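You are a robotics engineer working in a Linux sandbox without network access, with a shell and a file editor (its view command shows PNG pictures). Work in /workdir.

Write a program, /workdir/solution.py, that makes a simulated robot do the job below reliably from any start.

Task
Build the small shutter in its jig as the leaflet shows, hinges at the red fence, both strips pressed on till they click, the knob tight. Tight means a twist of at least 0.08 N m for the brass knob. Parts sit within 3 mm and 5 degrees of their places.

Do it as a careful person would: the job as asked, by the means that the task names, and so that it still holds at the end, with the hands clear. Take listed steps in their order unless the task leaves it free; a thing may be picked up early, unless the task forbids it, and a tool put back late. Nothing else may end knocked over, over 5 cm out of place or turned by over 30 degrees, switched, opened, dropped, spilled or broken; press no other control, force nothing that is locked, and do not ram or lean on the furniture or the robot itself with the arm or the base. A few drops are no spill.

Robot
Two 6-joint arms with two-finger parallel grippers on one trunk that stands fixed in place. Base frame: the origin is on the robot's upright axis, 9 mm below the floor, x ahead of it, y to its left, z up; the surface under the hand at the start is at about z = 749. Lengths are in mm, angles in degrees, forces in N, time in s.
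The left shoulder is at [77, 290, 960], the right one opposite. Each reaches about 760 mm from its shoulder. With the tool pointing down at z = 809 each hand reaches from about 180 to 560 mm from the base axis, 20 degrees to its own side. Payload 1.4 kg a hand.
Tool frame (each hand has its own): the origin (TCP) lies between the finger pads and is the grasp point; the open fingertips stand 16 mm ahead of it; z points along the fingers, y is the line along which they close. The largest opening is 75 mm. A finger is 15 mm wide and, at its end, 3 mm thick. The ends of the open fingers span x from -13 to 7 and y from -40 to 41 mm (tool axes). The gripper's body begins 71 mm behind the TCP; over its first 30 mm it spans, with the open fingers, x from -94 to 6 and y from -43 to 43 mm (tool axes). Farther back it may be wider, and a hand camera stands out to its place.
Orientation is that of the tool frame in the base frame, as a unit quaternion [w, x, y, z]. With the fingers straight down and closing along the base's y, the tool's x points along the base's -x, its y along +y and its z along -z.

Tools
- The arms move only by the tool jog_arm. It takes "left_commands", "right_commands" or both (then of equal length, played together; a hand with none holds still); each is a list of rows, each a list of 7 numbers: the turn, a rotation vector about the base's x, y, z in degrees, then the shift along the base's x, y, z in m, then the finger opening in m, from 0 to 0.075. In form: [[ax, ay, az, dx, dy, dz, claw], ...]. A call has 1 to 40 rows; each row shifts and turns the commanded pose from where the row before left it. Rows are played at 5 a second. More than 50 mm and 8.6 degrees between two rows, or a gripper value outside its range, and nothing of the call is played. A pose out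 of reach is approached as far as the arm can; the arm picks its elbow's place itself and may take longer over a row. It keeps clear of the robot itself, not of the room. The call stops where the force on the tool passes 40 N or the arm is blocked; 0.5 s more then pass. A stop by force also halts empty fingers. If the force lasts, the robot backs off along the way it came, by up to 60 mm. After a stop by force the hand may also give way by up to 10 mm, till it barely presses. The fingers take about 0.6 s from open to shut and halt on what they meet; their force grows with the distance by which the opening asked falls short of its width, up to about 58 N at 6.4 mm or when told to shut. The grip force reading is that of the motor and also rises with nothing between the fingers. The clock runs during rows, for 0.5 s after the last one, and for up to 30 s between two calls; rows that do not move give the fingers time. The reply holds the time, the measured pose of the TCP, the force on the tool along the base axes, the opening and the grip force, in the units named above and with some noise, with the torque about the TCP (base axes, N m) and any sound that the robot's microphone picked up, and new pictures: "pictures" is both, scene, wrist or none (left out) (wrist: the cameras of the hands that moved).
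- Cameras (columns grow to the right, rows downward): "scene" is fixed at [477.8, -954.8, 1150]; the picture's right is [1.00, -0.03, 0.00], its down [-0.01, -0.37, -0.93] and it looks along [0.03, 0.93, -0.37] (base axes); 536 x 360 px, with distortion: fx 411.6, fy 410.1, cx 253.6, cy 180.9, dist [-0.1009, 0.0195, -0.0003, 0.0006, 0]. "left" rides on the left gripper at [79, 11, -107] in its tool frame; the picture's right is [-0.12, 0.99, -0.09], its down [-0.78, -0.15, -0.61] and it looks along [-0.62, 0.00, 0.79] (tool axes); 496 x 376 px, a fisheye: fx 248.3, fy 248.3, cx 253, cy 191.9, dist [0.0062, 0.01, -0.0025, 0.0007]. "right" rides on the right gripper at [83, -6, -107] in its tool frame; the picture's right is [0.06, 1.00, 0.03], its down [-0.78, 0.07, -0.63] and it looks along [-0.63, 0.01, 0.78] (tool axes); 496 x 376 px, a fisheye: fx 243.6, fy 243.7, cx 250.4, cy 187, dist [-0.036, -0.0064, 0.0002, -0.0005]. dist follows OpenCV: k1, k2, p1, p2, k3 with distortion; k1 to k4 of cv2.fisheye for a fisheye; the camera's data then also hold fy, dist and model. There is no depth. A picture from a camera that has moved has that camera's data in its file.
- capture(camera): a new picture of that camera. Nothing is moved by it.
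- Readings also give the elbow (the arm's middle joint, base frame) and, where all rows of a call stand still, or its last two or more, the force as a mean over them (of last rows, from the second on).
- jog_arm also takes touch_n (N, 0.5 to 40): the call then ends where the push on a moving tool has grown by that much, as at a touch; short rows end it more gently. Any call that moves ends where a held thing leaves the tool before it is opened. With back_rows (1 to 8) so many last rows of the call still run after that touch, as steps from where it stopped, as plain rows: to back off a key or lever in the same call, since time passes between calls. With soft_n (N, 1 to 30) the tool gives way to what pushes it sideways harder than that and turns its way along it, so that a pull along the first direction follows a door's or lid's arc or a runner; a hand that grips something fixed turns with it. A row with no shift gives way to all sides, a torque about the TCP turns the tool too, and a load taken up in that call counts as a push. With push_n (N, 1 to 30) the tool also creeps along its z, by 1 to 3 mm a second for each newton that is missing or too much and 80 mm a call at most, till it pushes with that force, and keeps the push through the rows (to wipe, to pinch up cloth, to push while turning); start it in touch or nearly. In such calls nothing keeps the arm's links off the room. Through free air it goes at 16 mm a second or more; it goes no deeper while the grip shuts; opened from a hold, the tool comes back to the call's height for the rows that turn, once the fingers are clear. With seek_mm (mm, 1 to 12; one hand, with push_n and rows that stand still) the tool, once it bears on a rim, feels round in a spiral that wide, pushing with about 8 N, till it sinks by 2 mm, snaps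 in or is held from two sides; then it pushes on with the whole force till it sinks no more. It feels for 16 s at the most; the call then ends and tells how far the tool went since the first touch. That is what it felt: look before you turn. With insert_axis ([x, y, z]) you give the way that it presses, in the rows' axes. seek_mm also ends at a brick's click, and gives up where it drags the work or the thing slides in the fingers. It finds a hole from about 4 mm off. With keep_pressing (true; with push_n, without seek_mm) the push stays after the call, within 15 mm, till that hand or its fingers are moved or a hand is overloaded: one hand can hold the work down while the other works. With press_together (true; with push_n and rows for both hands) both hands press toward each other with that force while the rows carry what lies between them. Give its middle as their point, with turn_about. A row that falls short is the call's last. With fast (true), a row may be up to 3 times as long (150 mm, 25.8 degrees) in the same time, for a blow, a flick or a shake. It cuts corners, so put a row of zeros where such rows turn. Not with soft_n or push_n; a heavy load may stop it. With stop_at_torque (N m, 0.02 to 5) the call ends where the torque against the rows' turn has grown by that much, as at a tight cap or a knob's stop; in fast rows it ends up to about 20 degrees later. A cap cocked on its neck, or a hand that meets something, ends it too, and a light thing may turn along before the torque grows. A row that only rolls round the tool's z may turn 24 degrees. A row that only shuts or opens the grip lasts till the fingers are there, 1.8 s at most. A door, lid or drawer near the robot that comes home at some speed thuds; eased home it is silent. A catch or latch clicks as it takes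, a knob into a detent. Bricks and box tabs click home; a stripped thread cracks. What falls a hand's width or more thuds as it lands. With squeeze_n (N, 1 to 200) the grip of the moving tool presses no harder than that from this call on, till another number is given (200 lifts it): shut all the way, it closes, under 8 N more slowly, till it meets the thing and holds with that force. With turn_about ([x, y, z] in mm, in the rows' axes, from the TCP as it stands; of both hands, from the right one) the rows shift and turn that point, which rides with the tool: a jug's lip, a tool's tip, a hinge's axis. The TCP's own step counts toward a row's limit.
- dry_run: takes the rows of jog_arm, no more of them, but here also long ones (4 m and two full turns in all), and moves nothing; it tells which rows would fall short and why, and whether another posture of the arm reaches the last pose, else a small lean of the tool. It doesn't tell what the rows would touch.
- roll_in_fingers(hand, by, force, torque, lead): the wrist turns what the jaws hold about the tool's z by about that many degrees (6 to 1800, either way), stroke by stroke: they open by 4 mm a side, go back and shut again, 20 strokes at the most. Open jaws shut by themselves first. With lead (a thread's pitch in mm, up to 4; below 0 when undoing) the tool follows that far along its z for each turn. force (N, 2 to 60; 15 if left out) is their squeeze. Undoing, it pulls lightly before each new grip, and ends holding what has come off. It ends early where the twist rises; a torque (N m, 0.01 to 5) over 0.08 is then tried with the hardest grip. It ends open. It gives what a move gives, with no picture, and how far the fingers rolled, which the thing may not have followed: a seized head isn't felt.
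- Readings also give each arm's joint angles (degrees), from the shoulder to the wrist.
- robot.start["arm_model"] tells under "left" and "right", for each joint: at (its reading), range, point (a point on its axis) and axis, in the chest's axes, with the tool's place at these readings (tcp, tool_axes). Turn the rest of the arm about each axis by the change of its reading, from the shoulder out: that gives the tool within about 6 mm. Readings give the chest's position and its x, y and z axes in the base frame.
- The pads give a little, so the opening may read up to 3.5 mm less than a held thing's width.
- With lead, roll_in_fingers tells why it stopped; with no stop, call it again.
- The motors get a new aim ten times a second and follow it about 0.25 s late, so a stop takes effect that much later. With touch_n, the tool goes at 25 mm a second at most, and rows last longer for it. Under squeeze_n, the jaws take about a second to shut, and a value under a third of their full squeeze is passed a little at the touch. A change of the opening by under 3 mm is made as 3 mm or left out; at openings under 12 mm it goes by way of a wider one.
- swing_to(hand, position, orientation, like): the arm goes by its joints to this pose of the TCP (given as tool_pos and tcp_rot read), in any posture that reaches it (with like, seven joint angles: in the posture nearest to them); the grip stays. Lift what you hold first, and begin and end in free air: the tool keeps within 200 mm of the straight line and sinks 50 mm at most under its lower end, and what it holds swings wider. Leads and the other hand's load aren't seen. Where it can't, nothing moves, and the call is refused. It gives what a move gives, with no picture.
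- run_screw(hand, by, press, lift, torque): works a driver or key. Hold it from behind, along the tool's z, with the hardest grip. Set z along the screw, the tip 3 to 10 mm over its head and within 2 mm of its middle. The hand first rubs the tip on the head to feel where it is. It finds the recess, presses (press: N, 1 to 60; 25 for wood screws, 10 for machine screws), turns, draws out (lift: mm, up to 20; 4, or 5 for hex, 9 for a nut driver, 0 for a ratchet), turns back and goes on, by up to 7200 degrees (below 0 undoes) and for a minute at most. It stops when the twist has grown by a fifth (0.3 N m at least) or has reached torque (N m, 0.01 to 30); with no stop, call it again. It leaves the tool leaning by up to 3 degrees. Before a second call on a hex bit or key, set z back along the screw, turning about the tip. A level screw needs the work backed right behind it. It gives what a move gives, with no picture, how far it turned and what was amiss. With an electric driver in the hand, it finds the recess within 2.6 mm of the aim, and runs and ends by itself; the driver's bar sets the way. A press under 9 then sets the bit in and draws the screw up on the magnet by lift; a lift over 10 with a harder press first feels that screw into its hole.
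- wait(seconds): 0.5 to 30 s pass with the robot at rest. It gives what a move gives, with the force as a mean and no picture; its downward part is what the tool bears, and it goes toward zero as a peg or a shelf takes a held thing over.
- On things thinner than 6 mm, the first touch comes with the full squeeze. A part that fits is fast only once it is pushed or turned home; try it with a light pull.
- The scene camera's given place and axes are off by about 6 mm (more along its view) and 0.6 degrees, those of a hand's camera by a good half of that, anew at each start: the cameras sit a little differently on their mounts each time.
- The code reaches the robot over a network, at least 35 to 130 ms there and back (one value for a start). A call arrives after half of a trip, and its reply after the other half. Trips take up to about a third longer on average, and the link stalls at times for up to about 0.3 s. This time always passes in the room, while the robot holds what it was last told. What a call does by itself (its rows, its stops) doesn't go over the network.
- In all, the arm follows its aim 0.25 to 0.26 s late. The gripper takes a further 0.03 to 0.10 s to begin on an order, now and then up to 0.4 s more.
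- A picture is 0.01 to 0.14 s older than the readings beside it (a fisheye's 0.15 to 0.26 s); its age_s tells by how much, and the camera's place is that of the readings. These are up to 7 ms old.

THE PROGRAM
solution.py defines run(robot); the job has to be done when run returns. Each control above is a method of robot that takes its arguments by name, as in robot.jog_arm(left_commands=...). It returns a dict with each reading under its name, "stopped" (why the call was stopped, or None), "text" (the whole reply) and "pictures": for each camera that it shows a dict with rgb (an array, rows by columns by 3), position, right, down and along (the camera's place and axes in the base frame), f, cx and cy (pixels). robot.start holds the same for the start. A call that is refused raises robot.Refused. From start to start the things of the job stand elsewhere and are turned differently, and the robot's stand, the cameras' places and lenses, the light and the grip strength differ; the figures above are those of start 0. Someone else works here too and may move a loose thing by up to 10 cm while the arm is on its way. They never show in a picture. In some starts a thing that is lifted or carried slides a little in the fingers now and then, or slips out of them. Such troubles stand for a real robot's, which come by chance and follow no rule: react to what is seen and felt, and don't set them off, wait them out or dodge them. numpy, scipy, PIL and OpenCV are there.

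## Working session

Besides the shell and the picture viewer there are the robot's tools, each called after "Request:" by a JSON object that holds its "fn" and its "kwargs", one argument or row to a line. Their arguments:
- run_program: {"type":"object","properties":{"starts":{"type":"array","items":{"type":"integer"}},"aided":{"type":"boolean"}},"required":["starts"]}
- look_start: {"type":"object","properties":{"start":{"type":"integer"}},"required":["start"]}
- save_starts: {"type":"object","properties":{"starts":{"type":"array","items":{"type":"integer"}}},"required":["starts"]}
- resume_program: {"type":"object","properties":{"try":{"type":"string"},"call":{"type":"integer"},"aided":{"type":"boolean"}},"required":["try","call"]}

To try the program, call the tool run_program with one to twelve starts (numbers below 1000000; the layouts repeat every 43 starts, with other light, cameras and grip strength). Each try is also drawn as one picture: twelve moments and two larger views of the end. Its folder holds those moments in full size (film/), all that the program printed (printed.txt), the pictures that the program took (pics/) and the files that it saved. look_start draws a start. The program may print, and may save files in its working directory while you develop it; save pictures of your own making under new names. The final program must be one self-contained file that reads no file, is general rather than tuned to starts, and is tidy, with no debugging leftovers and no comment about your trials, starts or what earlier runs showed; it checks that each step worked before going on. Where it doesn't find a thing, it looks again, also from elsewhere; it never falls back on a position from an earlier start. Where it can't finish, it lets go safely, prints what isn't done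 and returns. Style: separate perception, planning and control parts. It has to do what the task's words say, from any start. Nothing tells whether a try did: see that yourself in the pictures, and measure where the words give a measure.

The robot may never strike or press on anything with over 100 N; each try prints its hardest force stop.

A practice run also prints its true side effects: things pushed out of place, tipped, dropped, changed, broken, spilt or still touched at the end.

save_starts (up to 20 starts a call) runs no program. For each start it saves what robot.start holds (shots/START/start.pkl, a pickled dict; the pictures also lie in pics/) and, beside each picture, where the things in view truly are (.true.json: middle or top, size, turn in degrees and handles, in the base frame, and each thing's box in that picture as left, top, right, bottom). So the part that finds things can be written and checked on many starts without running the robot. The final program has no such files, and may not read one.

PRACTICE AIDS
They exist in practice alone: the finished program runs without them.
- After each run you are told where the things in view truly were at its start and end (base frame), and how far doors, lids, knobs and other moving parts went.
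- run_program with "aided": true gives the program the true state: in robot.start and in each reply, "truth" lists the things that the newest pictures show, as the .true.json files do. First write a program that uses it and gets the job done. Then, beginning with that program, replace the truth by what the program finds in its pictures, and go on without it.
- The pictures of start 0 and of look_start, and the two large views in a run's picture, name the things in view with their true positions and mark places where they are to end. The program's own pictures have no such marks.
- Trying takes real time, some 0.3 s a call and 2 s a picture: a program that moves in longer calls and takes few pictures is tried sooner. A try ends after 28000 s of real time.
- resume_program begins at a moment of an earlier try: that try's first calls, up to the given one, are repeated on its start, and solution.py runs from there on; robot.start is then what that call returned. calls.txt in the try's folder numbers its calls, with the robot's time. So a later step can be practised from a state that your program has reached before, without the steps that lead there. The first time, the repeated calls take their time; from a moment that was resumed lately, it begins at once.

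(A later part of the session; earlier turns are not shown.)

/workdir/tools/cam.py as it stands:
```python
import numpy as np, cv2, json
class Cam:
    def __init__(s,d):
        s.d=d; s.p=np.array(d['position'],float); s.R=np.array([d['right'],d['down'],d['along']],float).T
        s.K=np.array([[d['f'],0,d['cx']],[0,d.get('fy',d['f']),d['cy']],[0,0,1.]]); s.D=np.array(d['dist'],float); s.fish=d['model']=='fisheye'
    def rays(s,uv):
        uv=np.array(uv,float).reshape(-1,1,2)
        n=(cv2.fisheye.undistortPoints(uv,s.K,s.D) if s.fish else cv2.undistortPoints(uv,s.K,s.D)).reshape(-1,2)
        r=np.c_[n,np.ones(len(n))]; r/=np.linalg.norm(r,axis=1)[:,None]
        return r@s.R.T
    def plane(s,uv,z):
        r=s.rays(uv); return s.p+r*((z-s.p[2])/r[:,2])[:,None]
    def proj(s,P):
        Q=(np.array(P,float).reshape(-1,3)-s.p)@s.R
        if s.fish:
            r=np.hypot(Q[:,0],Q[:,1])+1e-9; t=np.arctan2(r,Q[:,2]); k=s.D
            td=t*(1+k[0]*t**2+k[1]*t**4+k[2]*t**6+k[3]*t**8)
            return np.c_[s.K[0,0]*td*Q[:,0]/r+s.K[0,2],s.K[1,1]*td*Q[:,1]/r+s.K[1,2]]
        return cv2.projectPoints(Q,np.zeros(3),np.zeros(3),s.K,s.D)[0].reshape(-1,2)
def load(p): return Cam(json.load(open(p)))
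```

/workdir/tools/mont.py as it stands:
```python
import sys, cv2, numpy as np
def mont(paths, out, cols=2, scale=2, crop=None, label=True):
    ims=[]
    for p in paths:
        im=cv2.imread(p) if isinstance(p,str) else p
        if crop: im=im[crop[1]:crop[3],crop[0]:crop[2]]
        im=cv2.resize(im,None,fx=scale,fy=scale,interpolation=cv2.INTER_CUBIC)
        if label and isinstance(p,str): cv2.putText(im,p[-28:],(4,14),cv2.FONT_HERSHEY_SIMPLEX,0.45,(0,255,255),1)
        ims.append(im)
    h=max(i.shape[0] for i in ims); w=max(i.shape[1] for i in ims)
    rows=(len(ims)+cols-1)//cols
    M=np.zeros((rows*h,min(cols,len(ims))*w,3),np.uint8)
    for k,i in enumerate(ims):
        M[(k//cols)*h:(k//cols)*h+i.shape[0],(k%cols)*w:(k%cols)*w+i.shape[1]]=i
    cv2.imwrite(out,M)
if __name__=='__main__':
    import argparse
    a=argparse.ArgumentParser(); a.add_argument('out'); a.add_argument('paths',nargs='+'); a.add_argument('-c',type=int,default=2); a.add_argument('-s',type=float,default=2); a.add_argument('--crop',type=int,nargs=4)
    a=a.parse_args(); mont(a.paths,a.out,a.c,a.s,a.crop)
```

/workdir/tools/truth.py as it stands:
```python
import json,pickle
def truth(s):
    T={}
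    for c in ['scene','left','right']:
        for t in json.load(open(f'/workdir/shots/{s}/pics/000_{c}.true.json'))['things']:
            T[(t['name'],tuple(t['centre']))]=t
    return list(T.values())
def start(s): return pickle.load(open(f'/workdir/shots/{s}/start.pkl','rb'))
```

```bash
cd /workdir; ls runs/004_start0 runs/004_start0/pics | head -70 | tr '\n' ' '; cut -c1-330 runs/004_start0/printed.txt; head -5 runs/004_start0/calls.txt; python3 - <<'EOF'
import sys,glob; sys.path.insert(0,'/workdir/tools')
from mont import *
f=sorted(glob.glob('/workdir/runs/004_start0/pics/*left.png'))
print(f)
mont([cv2.imread(p)[::-1,::-1] for p in f[1:10]],'/workdir/view/a.png',3,1.3)
EOF
```

```text
runs/004_start0: calls.txt film film.png log.pkl pics printed.txt solution.py  runs/004_start0/pics: 000_left.json 000_left.png 000_right.json 000_right.png 000_scene.json 000_scene.png 002_left.json 002_left.png 004_left.json 004_left.png 006_left.json 006_left.png 009_left.json 009_left.png 011_left.json 011_left.png 013_left.json 013_left.png 016_left.json 016_left.png 018_left.json 018_left.png 020_left.json 020_left.png 023_left.json 023_left.png 028_left.json 028_left.png 030_left.json 030_left.png 032_left.json 032_left.png 035_left.json 035_left.png 037_left.json 037_left.png 040_left.json 040_left.png 042_right.json 042_right.png 044_right.json 044_right.png 047_right.json 047_right.png 049_right.json 049_right.png 052_right.json 052_right.png 054_right.json 054_right.png 057_right.json 057_right.png ['Refused', 'start']
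left t 2.2 cmd [ 727.9  189.5 1016.3] err [-199.3  -29.4    1.6] [-3.1 16.7 -6.6] F [-6.2, 0.9, -3.8] gap 75.0 q [17.7, 49.4, 0.0, 24.7, 84.7, 99.0, 22.5] None
left t 3.2 cmd [ 757.8   63.  1016.3] err [-225.1   94.     3.4] [-3.3 15.7 -6.5] F [0.3, 1.7, -0.6] gap 75.0 q [17.9, 50.2, 0.0, 22.8, 84.6, 99.1, 22.8] None
left t 4.1 cmd [ 787.7  -63.5 1016.3] err [-259.8  213.5   -4.5] [-3.  17.  -6.7] F [2.3, 0.1, -0.4] gap 75.0 q [18.9, 50.3, 0.0, 24.3, 84.6, 99.5, 23.6] None
left t 7.3 cmd [691.2 180.8 934.9] err [-266.1  213.2   -5.5] [-2.4 19.1 -6. ] F [1.8, 0.1, 0.1] gap 75.0 q [-14.3, 14.1, 0.0, 100.2, 44.9, 88.3, -7.4] None
left t 9.4 cmd [721.1  54.3 934.9] err [-269.4  212.8   -1.5] [-2.5 18.  -6.6] F [-2.7, 0.2, -0.9] gap 75.0 q [5.7, 17.0, 0.0, 95.7, 46.1, 95.0, 11.0] None
left t 11.6 cmd [751.  -72.2 934.9] err [-268.   214.6    1.5] [-2.6 18.  -6.5] F [-3.8, 1.3, -1.1] gap 75.0 q [21.8, 31.3, 0.0, 74.3, 55.2, 100.5, 26.3] None
left t 14.6 cmd [662.6 174.  871.6] err [-265.8  214.6   -5. ] [-2.2 18.8 -5.9] F [1.8, 0.8, 0.8] gap 75.0 q [-14.7, 12.4, 0.0, 117.5, 29.2, 88.1, -7.7] None
left t 16.7 cmd [692.5  47.6 871.6] err [-266.9  214.6   -2. ] [-2.6 18.  -6.5] F [-2.9, 0.6, -0.3] gap 75.0 q [6.9, 15.7, 0.0, 112.6, 30.5, 95.4, 12.2] None
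left t 18.9 cmd [722.4 -78.9 871.6] err [-267.2  215.6   -1.3] [-2.7 18.1 -6.5] F [-3.9, 1.5, 0.4] gap 75.0 q [24.0, 28.8, 0.0, 93.4, 39.0, 101.1, 28.4] None
time_s: 18.9
left_tool_pos: [455.2, 136.7, 870.3]
left_tcp_rot: [0.188, -0.054, 0.981, 0.014]
left_contact_force: [-3.9, 1.5, 0.4]
left_mean force: [-3.75, 1.83, -0.09]
left_wrist_torque: [-0.03, -0.04, -0.09]
left_finger_gap: 75.0
left_gripper_force: 0.1
left_joint angles: [24.0, 28.8, 0.0, 93.4, 39.0, 101.1, 28.4]
left_elbow: [195.1, 240.2, 1190.8]
right_tool_pos: [280.7, -436.1, 965.8]
right_tcp_rot: [-0.001, 0.001, 1.0, -0.007]
right_contact_force: [0.3, -0.5, -0.9]
right_mean force: [-0.09, 0.15, -0.04]
right_wrist_torque: [0.03, 0.02, 0.01]
right_finger_gap: 75.0
right_gripper_force: 0.1
right_joint angles: [-26.8, 5.4, 0.0, 102.1, 72.2, 90.7, -26.7]
right_elbow: [100.0, -320.0, 1223.0]
left joints allow a turn about the tool's z of: [150.0, -90.0]
chest position: [0.1, 0.0, 959.8]
chest axes: [[1.0, 0.0, 0.0], [0.0, 1.0, 0.0], [0.0, 0.0, 1.0]]
taken
dict_keys(['stopped', 'text', 'taken', 'truth', 'pictures'])
[{'name': 'hinged stile', 'centre': [452.0, -217.0, 766.0], 'size': [301.0, 36.0, 35.0], 'yaw': 15.0, 'tilt': 0, 'foot_top_z': [749.0, 783.0]}, {'name': 'studded stile', 'centre': [525.0, -274.0, 771.0], 'size': [301.0, 30.0, 44.0], 'yaw': 17.0, 'tilt': 0, 'foot_top_z': [749.0, 793.0]}, {'name': 'cross rail', 'centre': [399.0, 5
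left t 22.7 cmd [400. 100. 950.] err [-263.4  212.5   -3.4] [-2.8 17.8 -6.1] F [2.0, -1.2, 0.5] gap 75.0 q [-4.3, -16.3, 0.0, 131.9, 82.5, 89.6, -10.5] None
left t 24.2 cmd [400. 100. 950.] err [-263.4  212.5   -3.4] [-2.8 17.8 -6.1] F [2.2, -0.2, 0.9] gap 75.0 q [-4.3, -16.3, 0.0, 131.9, 82.5, 89.6, -10.5] None
left t 25.7 cmd [400. 100. 950.] err [-263.4  212.5   -3.4] [-2.8 17.8 -6.1] F [0.8, 0.6, 0.3] gap 75.0 q [-4.3, -16.3, 0.0, 131.9, 82.5, 89.6, -10.5] None
left t 27.7 cmd [480.   0. 880.] err [-267.   215.2   -3. ] [-2.4 18.2 -5.9] F [-2.0, 1.3, -0.5] gap 75.0 q [19.1, 9.9, 0.0, 124.4, 62.6, 82.7, 12.0] None
left t 29.9 cmd [480. 120. 820.] err [-264.7  212.4   -1.1] [-2.6 17.8 -5.8] F [0.3, -0.2, 1.4] gap 75.0 q [-7.6, 16.5, 0.0, 132.5, 49.0, 90.5, -13.3] None
left t 31.1 cmd [400. 120. 820.] err [-219.9  212.3   -3.7] [-3.  18.7 -5.9] F [3.0, 0.0, -1.1] gap 75.0 q [-8.8, 11.7, 0.0, 140.4, 46.6, 90.8, -14.5] None
left t 33.4 cmd [560. 120. 820.] err [-220.8  216.3   -2. ] [-2.3 17.6 -6. ] F [-4.8, 0.3, 0.6] gap 75.0 q [-5.5, 38.1, 0.0, 97.9, 61.9, 90.2, -11.5] None
left t 36.4 cmd [380. 300. 830.] err [-219.4  212.    -6.5] [-3.2 18.2 -5.8] F [1.1, 1.2, -1.0] gap 75.0 q [-47.7, 21.6, 0.0, 123.3, 49.3, 102.0, -52.0] None
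left t 38.5 cmd [380. 350. 950.] err [-219.   211.1   -7.5] [-3.2 18.2 -5.9] F [-0.2, -0.7, -1.2] gap 75.0 q [-53.5, 17.0, 0.0, 99.2, 76.8, 103.3, -57.9] None
right t 41.5 cmd [ 420. -250.  830.] err [-0.9 -1.   2.1] [ 0.   0.  -0.1] F [-3.7, -1.3, 1.3] gap 75.0 q [6.9, 36.0, 0.0, 91.4, 52.6, 90.0, 7.0] None
right t 43.5 cmd [ 520. -250.  830.] err [0.  4.7 4.2] [ 0.  -0.5 -0.1] F [-7.4, -0.6, -0.3] gap 75.0 q [6.2, 62.1, 0.0, 43.6, 73.9, 90.0, 6.3] None
right t 44.5 cmd [ 620. -250.  830.] err [-73.7   1.1   1.2] [ 0.2 -2.2 -0.5] F [-3.6, 0.0, 0.5] gap 75.0 q [5.5, 75.5, 0.0, 17.5, 84.8, 90.1, 6.0] None
right t 46.7 cmd [ 520. -170.  830.] err [-83.9  -0.3  -5.6] [-0.1  0.9  0.2] F [3.5, 1.2, -0.2] gap 75.0 q [17.1, 44.6, 0.0, 78.6, 57.7, 89.8, 16.9] None
right t 49.1 cmd [ 520. -330.  830.] err [-86.3   0.6  -5.1] [-0.1  0.9 -0.1] F [-0.1, 0.3, -0.6] gap 75.0 q [-4.0, 40.1, 0.0, 86.4, 54.4, 90.2, -3.9] None
right t 50.8 cmd [ 520. -420.  830.] err [-83.6   1.1   1.4] [-0.5 -0.3 -0.1] F [-2.8, 1.1, -0.3] gap 75.0 q [-15.6, 42.2, 0.0, 81.0, 56.4, 90.4, -15.5] None
right t 54.2 cmd [ 480. -100.  830.] err [-84.9   1.6   3.4] [ 0.5 -0.2  0.2] F [-3.8, -2.1, -0.2] gap 75.0 q [27.9, 40.4, 0.0, 83.6, 55.6, 89.6, 27.6] None
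[{'name': 'hinged stile', 'centre': [452.0, -217.0, 766.0], 'size': [301.0, 36.0, 35.0], 'yaw': 15.0, 'tilt': 0, 'foot_top_z': [749.0, 783.0]}, {'name': 'studded stile', 'centre': [525.0, -274.0, 771.0], 'size': [301.0, 30.0, 44.0], 'yaw': 17.0, 'tilt': 0, 'foot_top_z': [749.0, 793.0]}, {'name': 'cross rail', 'centre': [399.0, 5
right t 57.4 cmd [ 380. -350.  950.] err [-81.8   1.8  -4.7] [-0.2  0.6 -0.1] F [0.9, 0.5, -1.0] gap 75.0 q [-9.5, 4.2, 0.0, 108.3, 68.1, 90.3, -9.4] None
{'stopped': None, 'text': 'right hand would fall short: row 1 (row 1: joint 4 at its end (1 is at the shoulder); short by 320.0 mm and 0.0 degrees; no clear posture reaches the last pose from here)', 'right hand would fall short': 'row 1 (row 1: joint 4 at its end (1 is at the shoulder); short by 320.0 mm and 0.0 degrees; no cle
1 2.2 s jog_arm
2 2.3 s capture
3 3.2 s jog_arm
4 3.3 s capture
5 4.1 s jog_arm
['/workdir/runs/004_start0/pics/000_left.png', '/workdir/runs/004_start0/pics/002_left.png', '/workdir/runs/004_start0/pics/004_left.png', '/workdir/runs/004_start0/pics/006_left.png', '/workdir/runs/004_start0/pics/009_left.png', '/workdir/runs/004_start0/pics/011_left.png', '/workdir/runs/004_start0/pics/013_left.png', '/workdir/runs/004_start0/pics/016_left.png', '/workdir/runs/004_start0/pics/018_left.png', '/workdir/runs/004_start0/pics/020_left.png', '/workdir/runs/004_start0/pics/023_left.png', '/workdir/runs/004_start0/pics/028_left.png', '/workdir/runs/004_start0/pics/030_left.png', '/workdir/runs/004_start0/pics/032_left.png', '/workdir/runs/004_start0/pics/035_left.png', '/workdir/runs/004_start0/pics/037_left.png', '/workdir/runs/004_start0/pics/040_left.png']
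```

View /workdir/view/a.png

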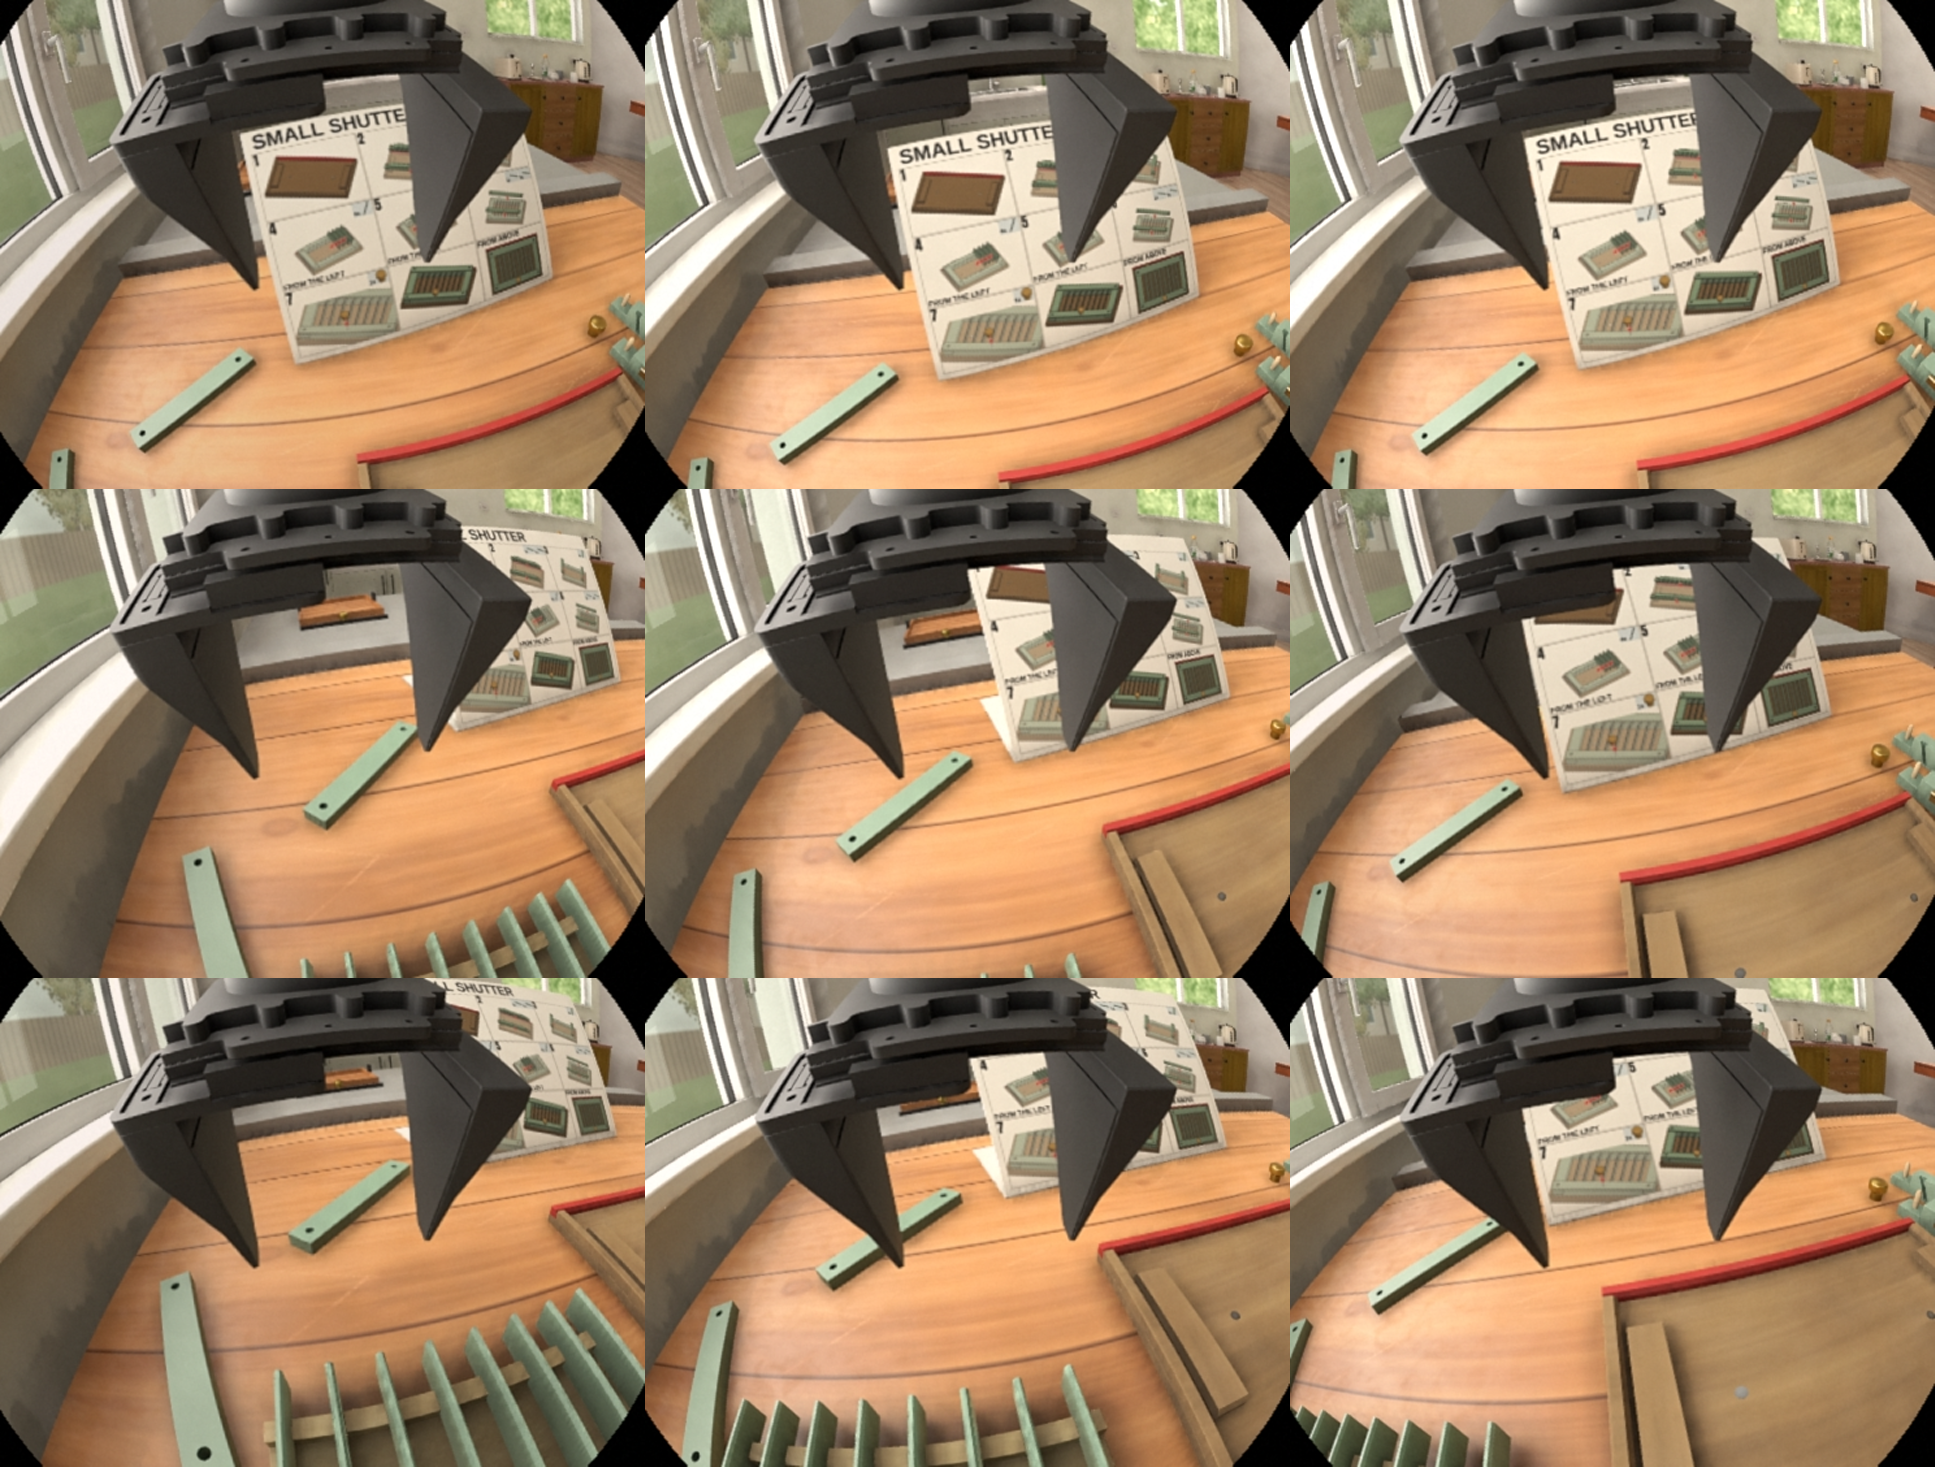

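```bash
cd /workdir && cat > tools/kin.py <<'EOF'
import numpy as np
from scipy.spatial.transform import Rotation as Rot
def Rz(a):
    c,s=np.cos(np.radians(a)),np.sin(np.radians(a)); return np.array([[c,-s,0],[s,c,0],[0,0,1.]])
def Ry(a):
    c,s=np.cos(np.radians(a)),np.sin(np.radians(a)); return np.array([[c,0,s],[0,1.,0],[-s,0,c]])
def Rx(a):
    c,s=np.cos(np.radians(a)),np.sin(np.radians(a)); return np.array([[1.,0,0],[0,c,-s],[0,s,c]])
PAR=np.array([60,300,960,20,264,245,60,73.7,166.4,44,0.])
def canon(h,q):
    q=np.array(q,float)[[0,1,3,4,5,6]]; q[4]-=90
    if h=='left': q[[0,4,5]]*=-1
    return q
def fk(h,q,P=PAR):
    R=Rz(q[0]); p=np.array([P[0],P[1] if h=='left' else -P[1],P[2]])+R@[P[3],0,0]
    R=R@Ry(q[1]); p=p+R@[0,0,P[4]]
    R=R@Ry(q[2]); p=p+R@[-P[6],0,P[5]]
    R=R@Ry(q[3]); p=p+R@[P[10],0,P[7]]
    R=R@Rx(q[4])@Rz(q[5]); p=p+R@[P[9],0,P[8]]
    return p,R
def ik(h,p,R,P=PAR):
    w=p-R@[P[9],0,P[8]]-[P[0],P[1] if h=='left' else -P[1],P[2]]
    a=np.degrees(np.arctan2(w[1],w[0])); M=Rz(-a)@R
    pitch=np.degrees(np.arctan2(M[0,2],M[2,2]))%360; q5=np.degrees(np.arcsin(-M[1,2])); q6=np.degrees(np.arctan2(M[1,0],M[1,1]))
    r=np.hypot(w[0],w[1])-P[3]-P[7]*np.sin(np.radians(pitch)); z=w[2]-P[7]*np.cos(np.radians(pitch))
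    L1=P[4]; L2=np.hypot(P[5],P[6]); c=(r*r+z*z-L1*L1-L2*L2)/(2*L1*L2)
    if abs(c)>1: return None
    b=np.arccos(c); q2=np.degrees(np.arctan2(r,z)-np.arctan2(L2*np.sin(b),L1+L2*c)); q3=np.degrees(b+np.arctan2(P[6],P[5]))
    return np.array([a,q2,q3,pitch-q2-q3,q5,q6])
def ok(q): return q is not None and 25<q[2]<138 and abs(q[3])<83 and abs(q[4])<83 and abs(q[5])<113
EOF
python3 - <<'EOF'
import sys,pickle; sys.path.insert(0,'/workdir/tools')
from kin import *
from truth import *
from scipy.optimize import least_squares
log=pickle.load(open('/workdir/runs/004_start0/log.pkl','rb'))
D=[(e[1],e[4]) for e in log if e[0]=='go']+[(h,start(s)) for s in range(43) for h in('left','right')]
def res(P):
    o=[]
    for h,r in D:
        p,R=fk(h,canon(h,r[h+'_joint angles']),P); q=r[h+'_tcp_rot']
        o.append(np.r_[p-r[h+'_tool_pos'],Rot.from_matrix(R@Rot.from_quat([*q[1:],q[0]]).as_matrix().T).as_rotvec(degrees=True)])
    return np.array(o)
print(res(PAR).std(0),res(PAR).mean(0))
s=least_squares(lambda P:res(P).ravel(),PAR); print(s.x.round(2),res(s.x).std(0),np.abs(res(s.x)).max(0))
h,r=D[5]; q=canon(h,r[h+'_joint angles']); print(q,ik(h,*fk(h,q)))
print([ (start(s)['pictures']['left']['f'],start(s)['pictures']['left']['rgb'].shape[:2],start(s)['pictures']['left']['model'][0]) for s in range(0,43,3)])
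for s in range(0,43,4):
  for h in ('left','right'):
    d=start(s); c=d['pictures'][h]; q=d[h+'_tcp_rot']; R=Rot.from_quat([*q[1:],q[0]]).as_matrix()
    print((R.T@(c['position']-d[h+'_tool_pos'])).round(0),(R.T@c['along']).round(2),(R.T@c['right']).round(2),end=' ')
  print()
EOF
```

```text
[0.22510323 0.21285668 0.19866024 0.06374555 0.0572255  0.05976798] [ 0.00223604  0.02358106  0.21275131 -0.00225444  0.00362586 -0.00654619]
[6.0290e+01 2.9998e+02 9.5976e+02 2.0000e+01 2.6394e+02 2.4505e+02
 6.0070e+01 7.4920e+01 1.6514e+02 4.4270e+01 9.0000e-02] [0.21897535 0.20525271 0.19501435 0.06374555 0.0572255  0.05976798] [0.48705248 0.50710632 0.68313063 0.15447033 0.17366355 0.15846943]
[-21.8  31.3  74.3  55.2 -10.5 -26.3] [-21.8  31.3  74.3  55.2 -10.5 -26.3]
[(248.3, (376, 496), 'f'), (221.4, (376, 496), 'f'), (237.3, (376, 496), 'f'), (254.6, (376, 496), 'f'), (253.3, (376, 496), 'f'), (234.1, (376, 496), 'f'), (244.5, (376, 496), 'f'), (225.4, (376, 496), 'f'), (249.6, (376, 496), 'f'), (245.8, (376, 496), 'f'), (247.4, (376, 496), 'f'), (243.5, (376, 496), 'f'), (227.7, (376, 496), 'f'), (250.7, (376, 496), 'f'), (248.0, (376, 496), 'f')]
[  79.   11. -108.] [-0.62 -0.    0.79] [-0.12  0.99 -0.09] [  83.   -7. -107.] [-0.63  0.01  0.78] [0.06 1.   0.03] 
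[  87.    8. -110.] [-0.61 -0.01  0.79] [-0.14  0.99 -0.09] [  83.  -11. -107.] [-0.64  0.03  0.76] [0.11 0.99 0.05] 
[  79.   11. -111.] [-0.58 -0.04  0.82] [-0.01  1.    0.04] [  81.   -3. -110.] [-0.54  0.08  0.84] [ 0.14  0.99 -0.  ] 
[  81.    2. -106.] [-0.63 -0.1   0.77] [-0.06  1.    0.08] [  80.   -3. -109.] [-0.55 -0.    0.84] [0.02 1.   0.02] 
[  83.    8. -107.] [-0.62 -0.1   0.77] [-0.13  0.99  0.03] [  78.  -13. -107.] [-0.61  0.07  0.79] [ 0.04  1.   -0.06] 
[  81.    6. -107.] [-0.58 -0.09  0.81] [-0.16  0.99 -0.01] [  80.  -13. -107.] [-0.58  0.03  0.81] [ 0.03  1.   -0.02] 
[  85.    4. -110.] [-0.64 -0.13  0.76] [-0.06  0.99  0.11] [  84.  -11. -110.] [-0.59  0.04  0.8 ] [0.16 0.98 0.07] 
[  83.    5. -107.] [-0.64 -0.12  0.76] [-0.05  0.99  0.11] [  87.  -13. -109.] [-0.6   0.09  0.79] [ 0.1   0.99 -0.03] 
[  79.    3. -107.] [-0.55 -0.06  0.83] [-0.16  0.99 -0.03] [  87.   -6. -106.] [-0.6   0.04  0.8 ] [0.1  0.99 0.02] 
[  82.   11. -111.] [-0.54 -0.11  0.83] [-0.09  0.99  0.07] [  86.   -4. -108.] [-0.67  0.13  0.74] [ 0.18  0.98 -0.01] 
[  81.    9. -106.] [-0.55 -0.05  0.83] [-0.06  1.    0.01] [  86.  -10. -109.] [-0.59  0.02  0.81] [ 0.01  1.   -0.02] 
```

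```bash
cd /workdir && python3 tools/mont.py view/a.png shots/7/pics/000_scene.png -s 5 --crop 220 40 520 280 -c 1; python3 - <<'EOF'
import sys; sys.path.insert(0,'/workdir/tools')
from truth import *
for t in truth(7): print(t['name'],t['centre'],t['size'],t['yaw'],t['foot_top_z'])
EOF
```

```text
hinged stile [356.0, -453.0, 757.0] [314.0, 38.0, 36.0] 159.0 [739.0, 775.0]
studded stile [344.0, -352.0, 762.0] [314.0, 31.0, 46.0] 170.0 [739.0, 785.0]
cross rail [423.0, 218.0, 746.0] [32.0, 196.0, 15.0] -7.0 [739.0, 754.0]
cross rail [686.0, 22.0, 746.0] [32.0, 196.0, 15.0] 80.0 [739.0, 754.0]
louver slat [327.0, 319.0, 759.0] [5.0, 149.0, 28.0] -98.0 [744.0, 773.0]
louver slat [323.0, 289.0, 759.0] [5.0, 149.0, 28.0] -98.0 [744.0, 773.0]
louver slat [319.0, 259.0, 759.0] [5.0, 149.0, 28.0] -98.0 [744.0, 773.0]
louver slat [314.0, 229.0, 759.0] [5.0, 149.0, 28.0] -98.0 [744.0, 773.0]
louver slat [310.0, 199.0, 759.0] [5.0, 149.0, 28.0] -98.0 [744.0, 773.0]
louver slat [306.0, 169.0, 759.0] [5.0, 149.0, 28.0] -98.0 [744.0, 773.0]
louver slat [302.0, 138.0, 759.0] [5.0, 149.0, 28.0] -98.0 [744.0, 773.0]
louver slat [297.0, 108.0, 759.0] [5.0, 149.0, 28.0] -98.0 [744.0, 773.0]
two-hole strip [331.0, -604.0, 755.0] [314.0, 31.0, 7.0] -7.0 [751.0, 758.0]
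three-hole strip [333.0, -547.0, 755.0] [314.0, 31.0, 7.0] 172.0 [751.0, 758.0]
brass knob [474.0, -174.0, 752.0] [27.0, 27.0, 27.0] -60.0 [739.0, 765.0]
slat rack [312.0, 214.0, 747.0] [240.0, 98.0, 17.0] -98.0 [739.0, 755.0]
```

View /workdir/view/a.png

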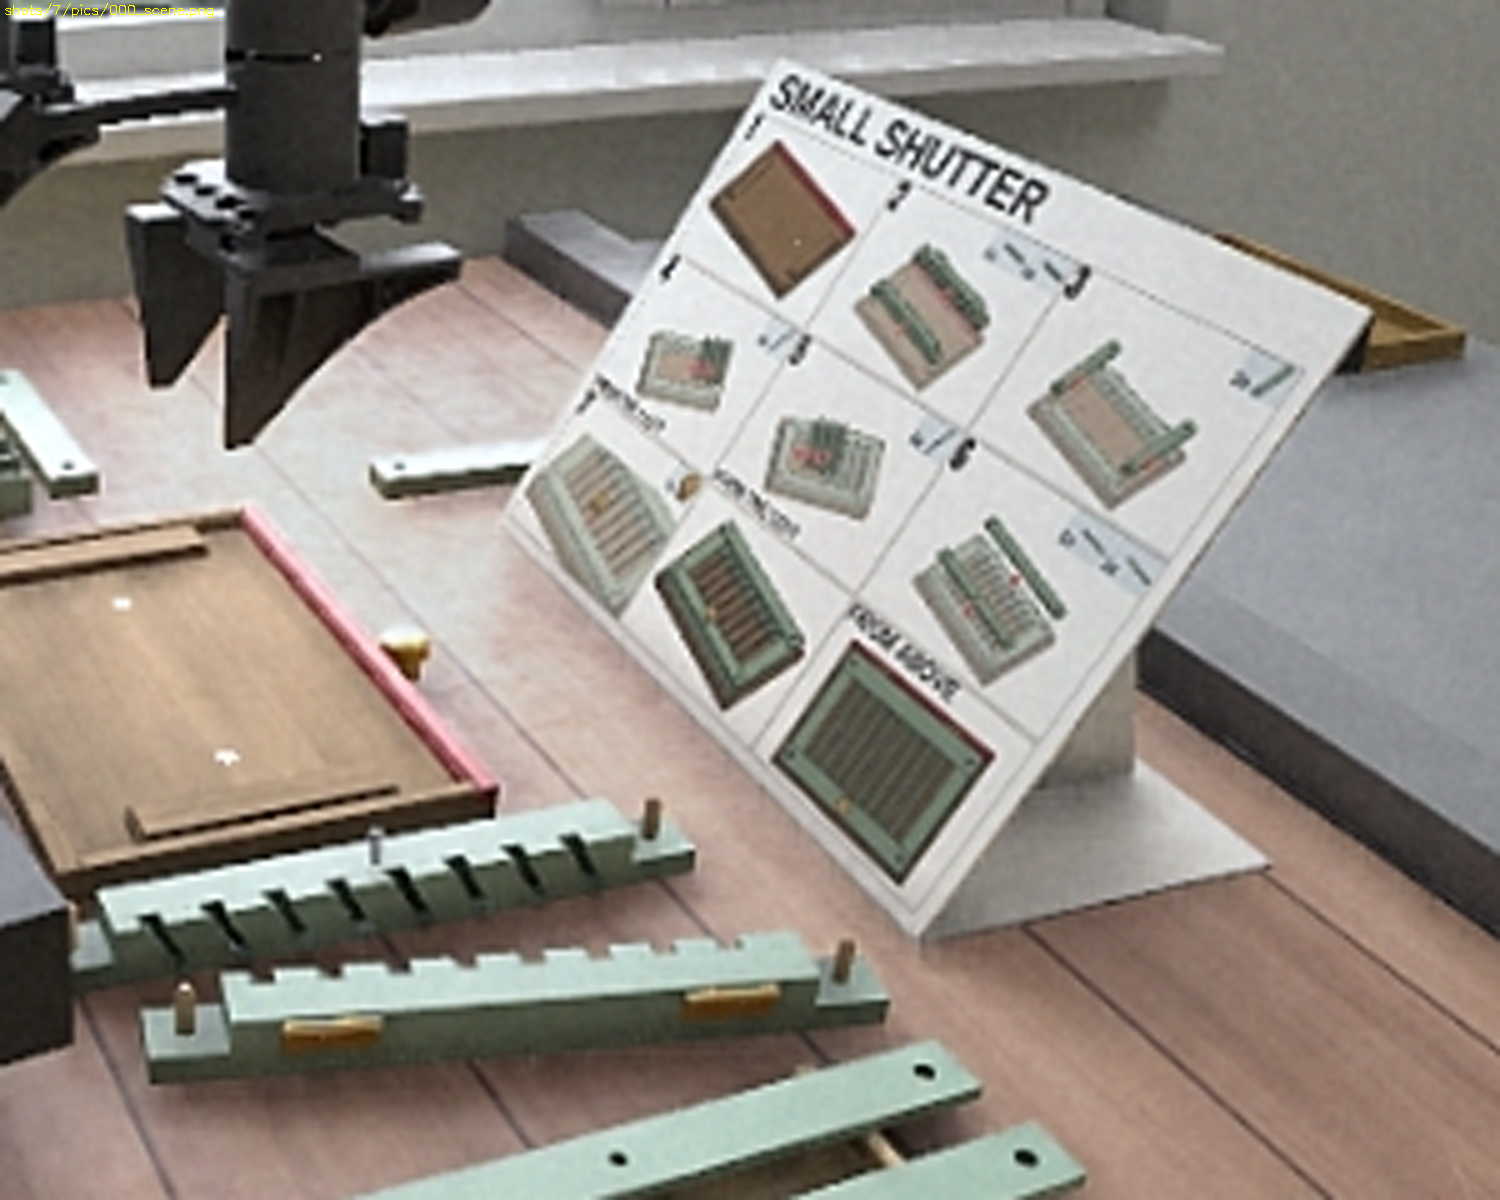

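```bash
cd /workdir && python3 - <<'EOF'
import sys; sys.path.insert(0,'/workdir/tools')
from cam import *
c=load('/workdir/shots/7/pics/000_scene.json')
f=lambda L:np.array(L)/5+[220,40]
print(c.plane(f([(500,530),(918,942),(1270,868)]),739))
for uv,y in (((778,58),-20),((1372,315),-430)):
    r=c.rays(f([uv]))[0]; print(c.p+r*(y-c.p[1])/r[1])
print(c.plane(f([(245,512),(495,787),(60,870)]),760))
EOF
cat tools/kin.py > solution.py; cat >> solution.py <<'EOF'
import pickle
DOWN=np.diag([-1.,1,-1])
def qm(q): return Rot.from_quat([q[1],q[2],q[3],q[0]]).as_matrix()
class A:
    def __init__(s,robot,h,log):
        s.robot=robot; s.h=h; s.r=robot.start; s.gap=75; s.log=log
        s.cp,s.cR=s.pose()
    def pose(s): return np.array(s.r[s.h+'_tool_pos'],float),qm(s.r[s.h+'_tcp_rot'])
    def go(s,p=None,R=None,gap=None,step=30,hold=0,pic='none',quiet=True,**kw):
        p=s.cp if p is None else np.array(p,float); R=s.cR if R is None else R
        if not ok(ik(s.h,p,R)):
            print('unreachable',p,ik(s.h,p,R)); return None
        if gap is not None: s.gap=gap
        d=p-s.cp; w=Rot.from_matrix(R@s.cR.T).as_rotvec(degrees=True)
        n=int(max(1,np.ceil(np.linalg.norm(d)/step),np.ceil(np.linalg.norm(w)/6)))
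        q0,q1=ik(s.h,s.cp,s.cR),ik(s.h,p,R); rows=[]; pp,RR=s.cp,s.cR
        for k in range(1,n+1):
            a,B=fk(s.h,q0+(q1-q0)*k/n); rows.append([*Rot.from_matrix(B@RR.T).as_rotvec(degrees=True),*((a-pp)/1000),s.gap/1000]); pp,RR=a,B
        rows+=[[0,0,0,0,0,0,s.gap/1000]]*hold
        s.r=s.robot.jog_arm(**{s.h+'_commands':[[float(x) for x in r] for r in rows]},pictures=pic,**kw)
        s.cp,s.cR=p,R
        mp,mR=s.pose()
        if not quiet or s.r['stopped'] or np.linalg.norm(mp-p)>15: print(s.h[0],s.r['time_s'],p.round(1),'e',(mp-p).round(1),'dq',(canon(s.h,s.r[s.h+'_joint angles'])-q1).round(2),'F',s.r[s.h+'_contact_force'],s.r['stopped'])
        s.log.append(('go',s.h,p,R,s.r))
        return s.r
    def shot(s,tag=''):
        r=s.robot.capture(camera=s.h); s.log.append(('shot',s.h,tag,s.r,r)); return r
EOF
cp solution.py tools/explib.py
```

```text
[[ 657.5686196   -49.59108346  739.        ]
 [ 571.69639814 -500.40208973  739.        ]
 [ 772.69477228 -542.4208738   739.        ]]
[ 873.4752672   -20.         1013.88041818]
[ 915.37957936 -430.          965.26502722]
[[ 502.45114224   10.66011437  760.        ]
 [ 454.99694142 -326.47406192  760.        ]
 [ 237.0747393  -291.30833842  760.        ]]
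```

```bash
cd /workdir && cp tools/explib.py solution.py; cat >> solution.py <<'EOF'
def run(robot):
    log=[]
    L=A(robot,'left',log); R=A(robot,'right',log)
    F=Rz(-10.8)@Ry(25); n=-F[:,0]; u=F[:,1]; v=F[:,2]
    c=np.array([677,-287,875.])
    Rt=Rz(-10.8)@Ry(-45)@DOWN
    for dv in (90,0,-60):
        for du in (140,0,-140):
            cam=c+185*n+du*u+dv*v
            if R.go(cam-Rt@np.array([82,-8,-107]),Rt,hold=2): R.shot('leaf')
        R.go([500,-280,900],Rt)
    R.go([380,-400,900],DOWN)
    for p in ([250,-400,830],[350,-400,830],[450,-400,830],[520,-400,830],[400,-480,830],[400,-320,830],[300,-570,810],[420,-570,810]):
        if R.go(p,DOWN,hold=2): R.shot('stile')
    for x in (250,350,450):
        if R.go([x,-370,830],Rz(90)@Ry(-20)@DOWN,hold=2): R.shot('side')
    R.go([380,-400,900],DOWN)
    for x in (250,350,450):
        if R.go([x,-440,830],Rz(-90)@Ry(-20)@DOWN,hold=2): R.shot('side')
    R.go([380,-300,900],DOWN)
    for p in ([400,-150,900],[320,-280,810],[470,-280,810],[470,-170,810],[440,-30,810],[330,-30,810]):
        if R.go(p,DOWN,hold=2): R.shot('jig')
    if R.go([430,-170,810],Ry(-40)@DOWN,hold=2): R.shot('knob')
    R.go([400,-150,850],DOWN,hold=2,quiet=False)
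    for ax in range(3):
        for d in (1,1,1,1,1,1,-1,-1,-1,-1,-1,-1,-1,-1,-1,-1):
            R.go(R.cp+np.eye(3)[ax]*d*1.5,quiet=False)
    if L.go([340,200,830],DOWN,hold=2): L.shot('rack')
    if L.go([300,130,830],Rz(60)@Ry(-20)@DOWN,hold=2): L.shot('rack')
    pickle.dump(log,open('log.pkl','wb'))
EOF
```

```text
(no output)
```

Request:
{"fn": "run_program", "kwargs": {
  "starts": [7],
  "aided": true
}}

```text
start 7: the program ran to its end; ended at 120 s after 107 calls; force stops 0; side effects: none; picture: runs/005_start7/film.png
truly, at the start (base frame, mm): hinged stile middle [356.0, -453.0, 757.0], turned 159.0 degrees; studded stile middle [344.0, -352.0, 762.0], turned 170.0 degrees; cross rail middle [423.0, 218.0, 746.0], turned -7.0 degrees; cross rail middle [686.0, 22.0, 746.0], turned 80.0 degrees; louver slat middle [327.0, 319.0, 759.0], turned -98.0 degrees; louver slat middle [323.0, 289.0, 759.0], turned -98.0 degrees; louver slat middle [319.0, 259.0, 759.0], turned -98.0 degrees; louver slat middle [314.0, 229.0, 759.0], turned -98.0 degrees; louver slat middle [310.0, 199.0, 759.0], turned -98.0 degrees; louver slat middle [306.0, 169.0, 759.0], turned -98.0 degrees; louver slat middle [302.0, 138.0, 759.0], turned -98.0 degrees; louver slat middle [297.0, 108.0, 759.0], turned -98.0 degrees; two-hole strip middle [331.0, -604.0, 755.0], turned -7.0 degrees; three-hole strip middle [333.0, -547.0, 755.0], turned 172.0 degrees; brass knob middle [474.0, -174.0, 752.0], turned -60.0 degrees; slat rack middle [312.0, 214.0, 747.0], turned -98.0 degrees
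truly, at the end (base frame, mm): hinged stile middle [356.0, -453.0, 757.0], turned 159.0 degrees; studded stile middle [344.0, -352.0, 762.0], turned 170.0 degrees; cross rail middle [423.0, 218.0, 746.0], turned -7.0 degrees; cross rail middle [686.0, 22.0, 746.0], turned 80.0 degrees; louver slat middle [327.0, 319.0, 759.0], turned -98.0 degrees; louver slat middle [323.0, 289.0, 759.0], turned -98.0 degrees; louver slat middle [319.0, 259.0, 759.0], turned -98.0 degrees; louver slat middle [314.0, 229.0, 759.0], turned -98.0 degrees; louver slat middle [310.0, 199.0, 759.0], turned -98.0 degrees; louver slat middle [306.0, 169.0, 759.0], turned -98.0 degrees; louver slat middle [302.0, 138.0, 759.0], turned -98.0 degrees; louver slat middle [297.0, 108.0, 759.0], turned -98.0 degrees; two-hole strip middle [331.0, -604.0, 755.0], turned -7.0 degrees; three-hole strip middle [333.0, -547.0, 755.0], turned 172.0 degrees; brass knob middle [474.0, -174.0, 752.0], turned -60.0 degrees; slat rack middle [312.0, 214.0, 747.0], turned -98.0 degrees
 394.  -151.5  850. ] e [106.5   0.8  -4.4] dq [ -4.25  30.   -52.95  23.65   0.2   -4.15] F [5.8, 2.2, 0.3] None
r 98.8 [ 394. -153.  850.] e [106.9   0.5  -4.2] dq [ -4.25  30.11 -53.14  23.82   0.2   -4.15] F [3.4, 2.0, -0.4] None
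r 99.6 [ 394.  -154.5  850. ] e [106.2   0.6  -5.7] dq [ -4.25  30.03 -52.62  23.59   0.2   -4.15] F [6.7, 2.1, 0.7] None
r 100.4 [ 394. -156.  850.] e [106.    1.4  -6.5] dq [ -4.05  30.04 -52.3   23.36   0.2   -3.95] F [4.6, 2.2, -0.5] None
r 101.3 [ 394.  -156.   851.5] e [106.5   0.5  -7.3] dq [ -4.15  30.06 -52.13  23.07   0.2   -4.05] F [10.4, 3.3, 0.9] None
r 102.2 [ 394. -156.  853.] e [104.9  -0.2  -8.8] dq [ -4.15  30.17 -52.05  23.18   0.2   -4.05] F [-0.5, -0.4, -0.5] None
r 103.0 [ 394.  -156.   854.5] e [105.9   0.2  -7.9] dq [ -4.15  30.28 -52.38  23.19   0.2   -4.05] F [-1.0, -0.5, -1.9] None
r 103.8 [ 394. -156.  856.] e [ 1.051e+02 -1.000e-01 -9.000e+00] dq [ -4.15  30.4  -52.2   23.1    0.2   -4.05] F [0.3, 0.4, -2.3] None
r 104.6 [ 394.  -156.   857.5] e [106.    0.3  -7. ] dq [ -4.15  30.41 -52.81  23.31   0.2   -4.05] F [0.6, 1.0, -1.7] None
r 105.5 [ 394. -156.  859.] e [ 1.053e+02  1.000e-01 -8.100e+00] dq [ -4.15  30.62 -52.73  23.31   0.2   -4.05] F [-0.6, -0.6, -1.4] None
r 106.3 [ 394.  -156.   857.5] e [107.4   0.6  -4.3] dq [ -4.15  30.51 -53.61  23.81   0.2   -4.05] F [-1.5, -0.3, -1.0] None
r 107.1 [ 394. -156.  856.] e [107.6   0.7  -3.5] dq [ -4.15  30.4  -53.6   23.8    0.2   -4.05] F [2.5, 2.0, 0.7] None
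r 107.9 [ 394.  -156.   854.5] e [107.4   0.8  -3.9] dq [ -4.15  30.28 -53.38  23.69   0.2   -4.05] F [4.1, 1.4, 0.6] None
r 108.7 [ 394. -156.  853.] e [106.9   0.6  -5.5] dq [ -4.15  30.17 -52.75  23.38   0.2   -4.05] F [5.4, 1.5, 0.2] None
r 109.6 [ 394.  -156.   851.5] e [ 1.063e+02  1.000e-01 -6.300e+00] dq [ -4.25  30.06 -52.43  23.37   0.2   -4.15] F [-1.4, -1.0, -0.1] None
r 110.4 [ 394. -156.  850.] e [107.1   0.4  -4.9] dq [ -4.15  29.94 -52.6   23.56   0.2   -4.15] F [4.3, 2.0, 0.3] None
r 111.2 [ 394.  -156.   848.5] e [ 1.058e+02  1.000e-01 -6.800e+00] dq [ -4.15  29.52 -51.48  22.95   0.2   -4.15] F [5.8, 1.7, -0.2] None
r 112.0 [ 394. -156.  847.] e [106.4   0.2  -6.5] dq [ -4.15  29.5  -51.45  22.94   0.2   -4.15] F [5.0, 1.6, 0.3] None
r 112.8 [ 394.  -156.   845.5] e [107.2   0.4  -5.1] dq [ -4.15  29.38 -51.61  23.03   0.2   -4.15] F [4.0, 1.4, 0.5] None
r 113.7 [ 394. -156.  844.] e [107.2   0.4  -3.5] dq [ -4.15  29.26 -51.78  23.32   0.2   -4.15] F [3.9, 1.4, 0.5] None
```

```bash
cd /workdir && head -12 runs/005_start7/printed.txt | cut -c1-250; python3 - <<'EOF'
import sys,glob,pickle; sys.path.insert(0,'/workdir/tools')
from mont import *
log=pickle.load(open('/workdir/runs/005_start7/log.pkl','rb'))
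k0=set(log[0][4].keys())
for e in log[:40]:
    if e[0]=='go':
        for k in e[4]:
            if not k.startswith(('left_','right_','chest','time','pict','truth','text','stopped','right joints')): print(k,':',e[4][k])
S=[(e[2],e[4]['pictures'][e[1]]['rgb'][::-1,::-1,::-1]) for e in log if e[0]=='shot']
print([t for t,_ in S])
mont([i for t,i in S if t=='leaf'],'/workdir/view/a.png',3,1.3)
EOF
```

```text
unreachable [ 708.67325765 -142.3732391  1017.07440973] None
unreachable [ 682.43987361 -279.8934542  1017.07440973] None
unreachable [ 656.20648957 -417.41366931 1017.07440973] None
unreachable [ 671.31132991 -135.24607021  935.50670889] None
unreachable [ 250. -370.  830.] [ -24.24421321   -0.81720593  140.97376738   48.34371418  -18.17106733
 -115.60597023]
unreachable [ 250. -440.  830.] [-33.22149057  -2.1699724  142.45390245  28.43859401  16.62580716
  55.12548377]
r 68.6 [330. -30. 810.] e [108.6   1.    5.5] dq [ -8.19  20.9  -39.99  18.48  -0.4   -8.39] F [0.6, 0.1, 1.2] None
r 71.1 [ 430. -170.  810.] e [106.3   1.9  -4.6] dq [ -5.76  17.55 -28.25  10.65  -4.15  -4.55] F [2.1, 1.2, -1.1] None
r 73.7 [ 400. -150.  850.] e [108.6   0.5   4.1] dq [ -4.24  31.1  -57.72  26.02   0.2   -4.74] F [-6.0, -2.0, -0.7] None
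r 74.5 [ 401.5 -150.   850. ] e [109.1   0.9   3.3] dq [ -4.16  32.1  -59.53  26.92   0.2   -4.66] F [-4.9, -1.8, -0.1] None
['leaf', 'leaf', 'leaf', 'leaf', 'leaf', 'stile', 'stile', 'stile', 'stile', 'stile', 'stile', 'stile', 'stile', 'side', 'side', 'side', 'side', 'jig', 'jig', 'jig', 'jig', 'jig', 'jig', 'knob', 'rack', 'rack']
```

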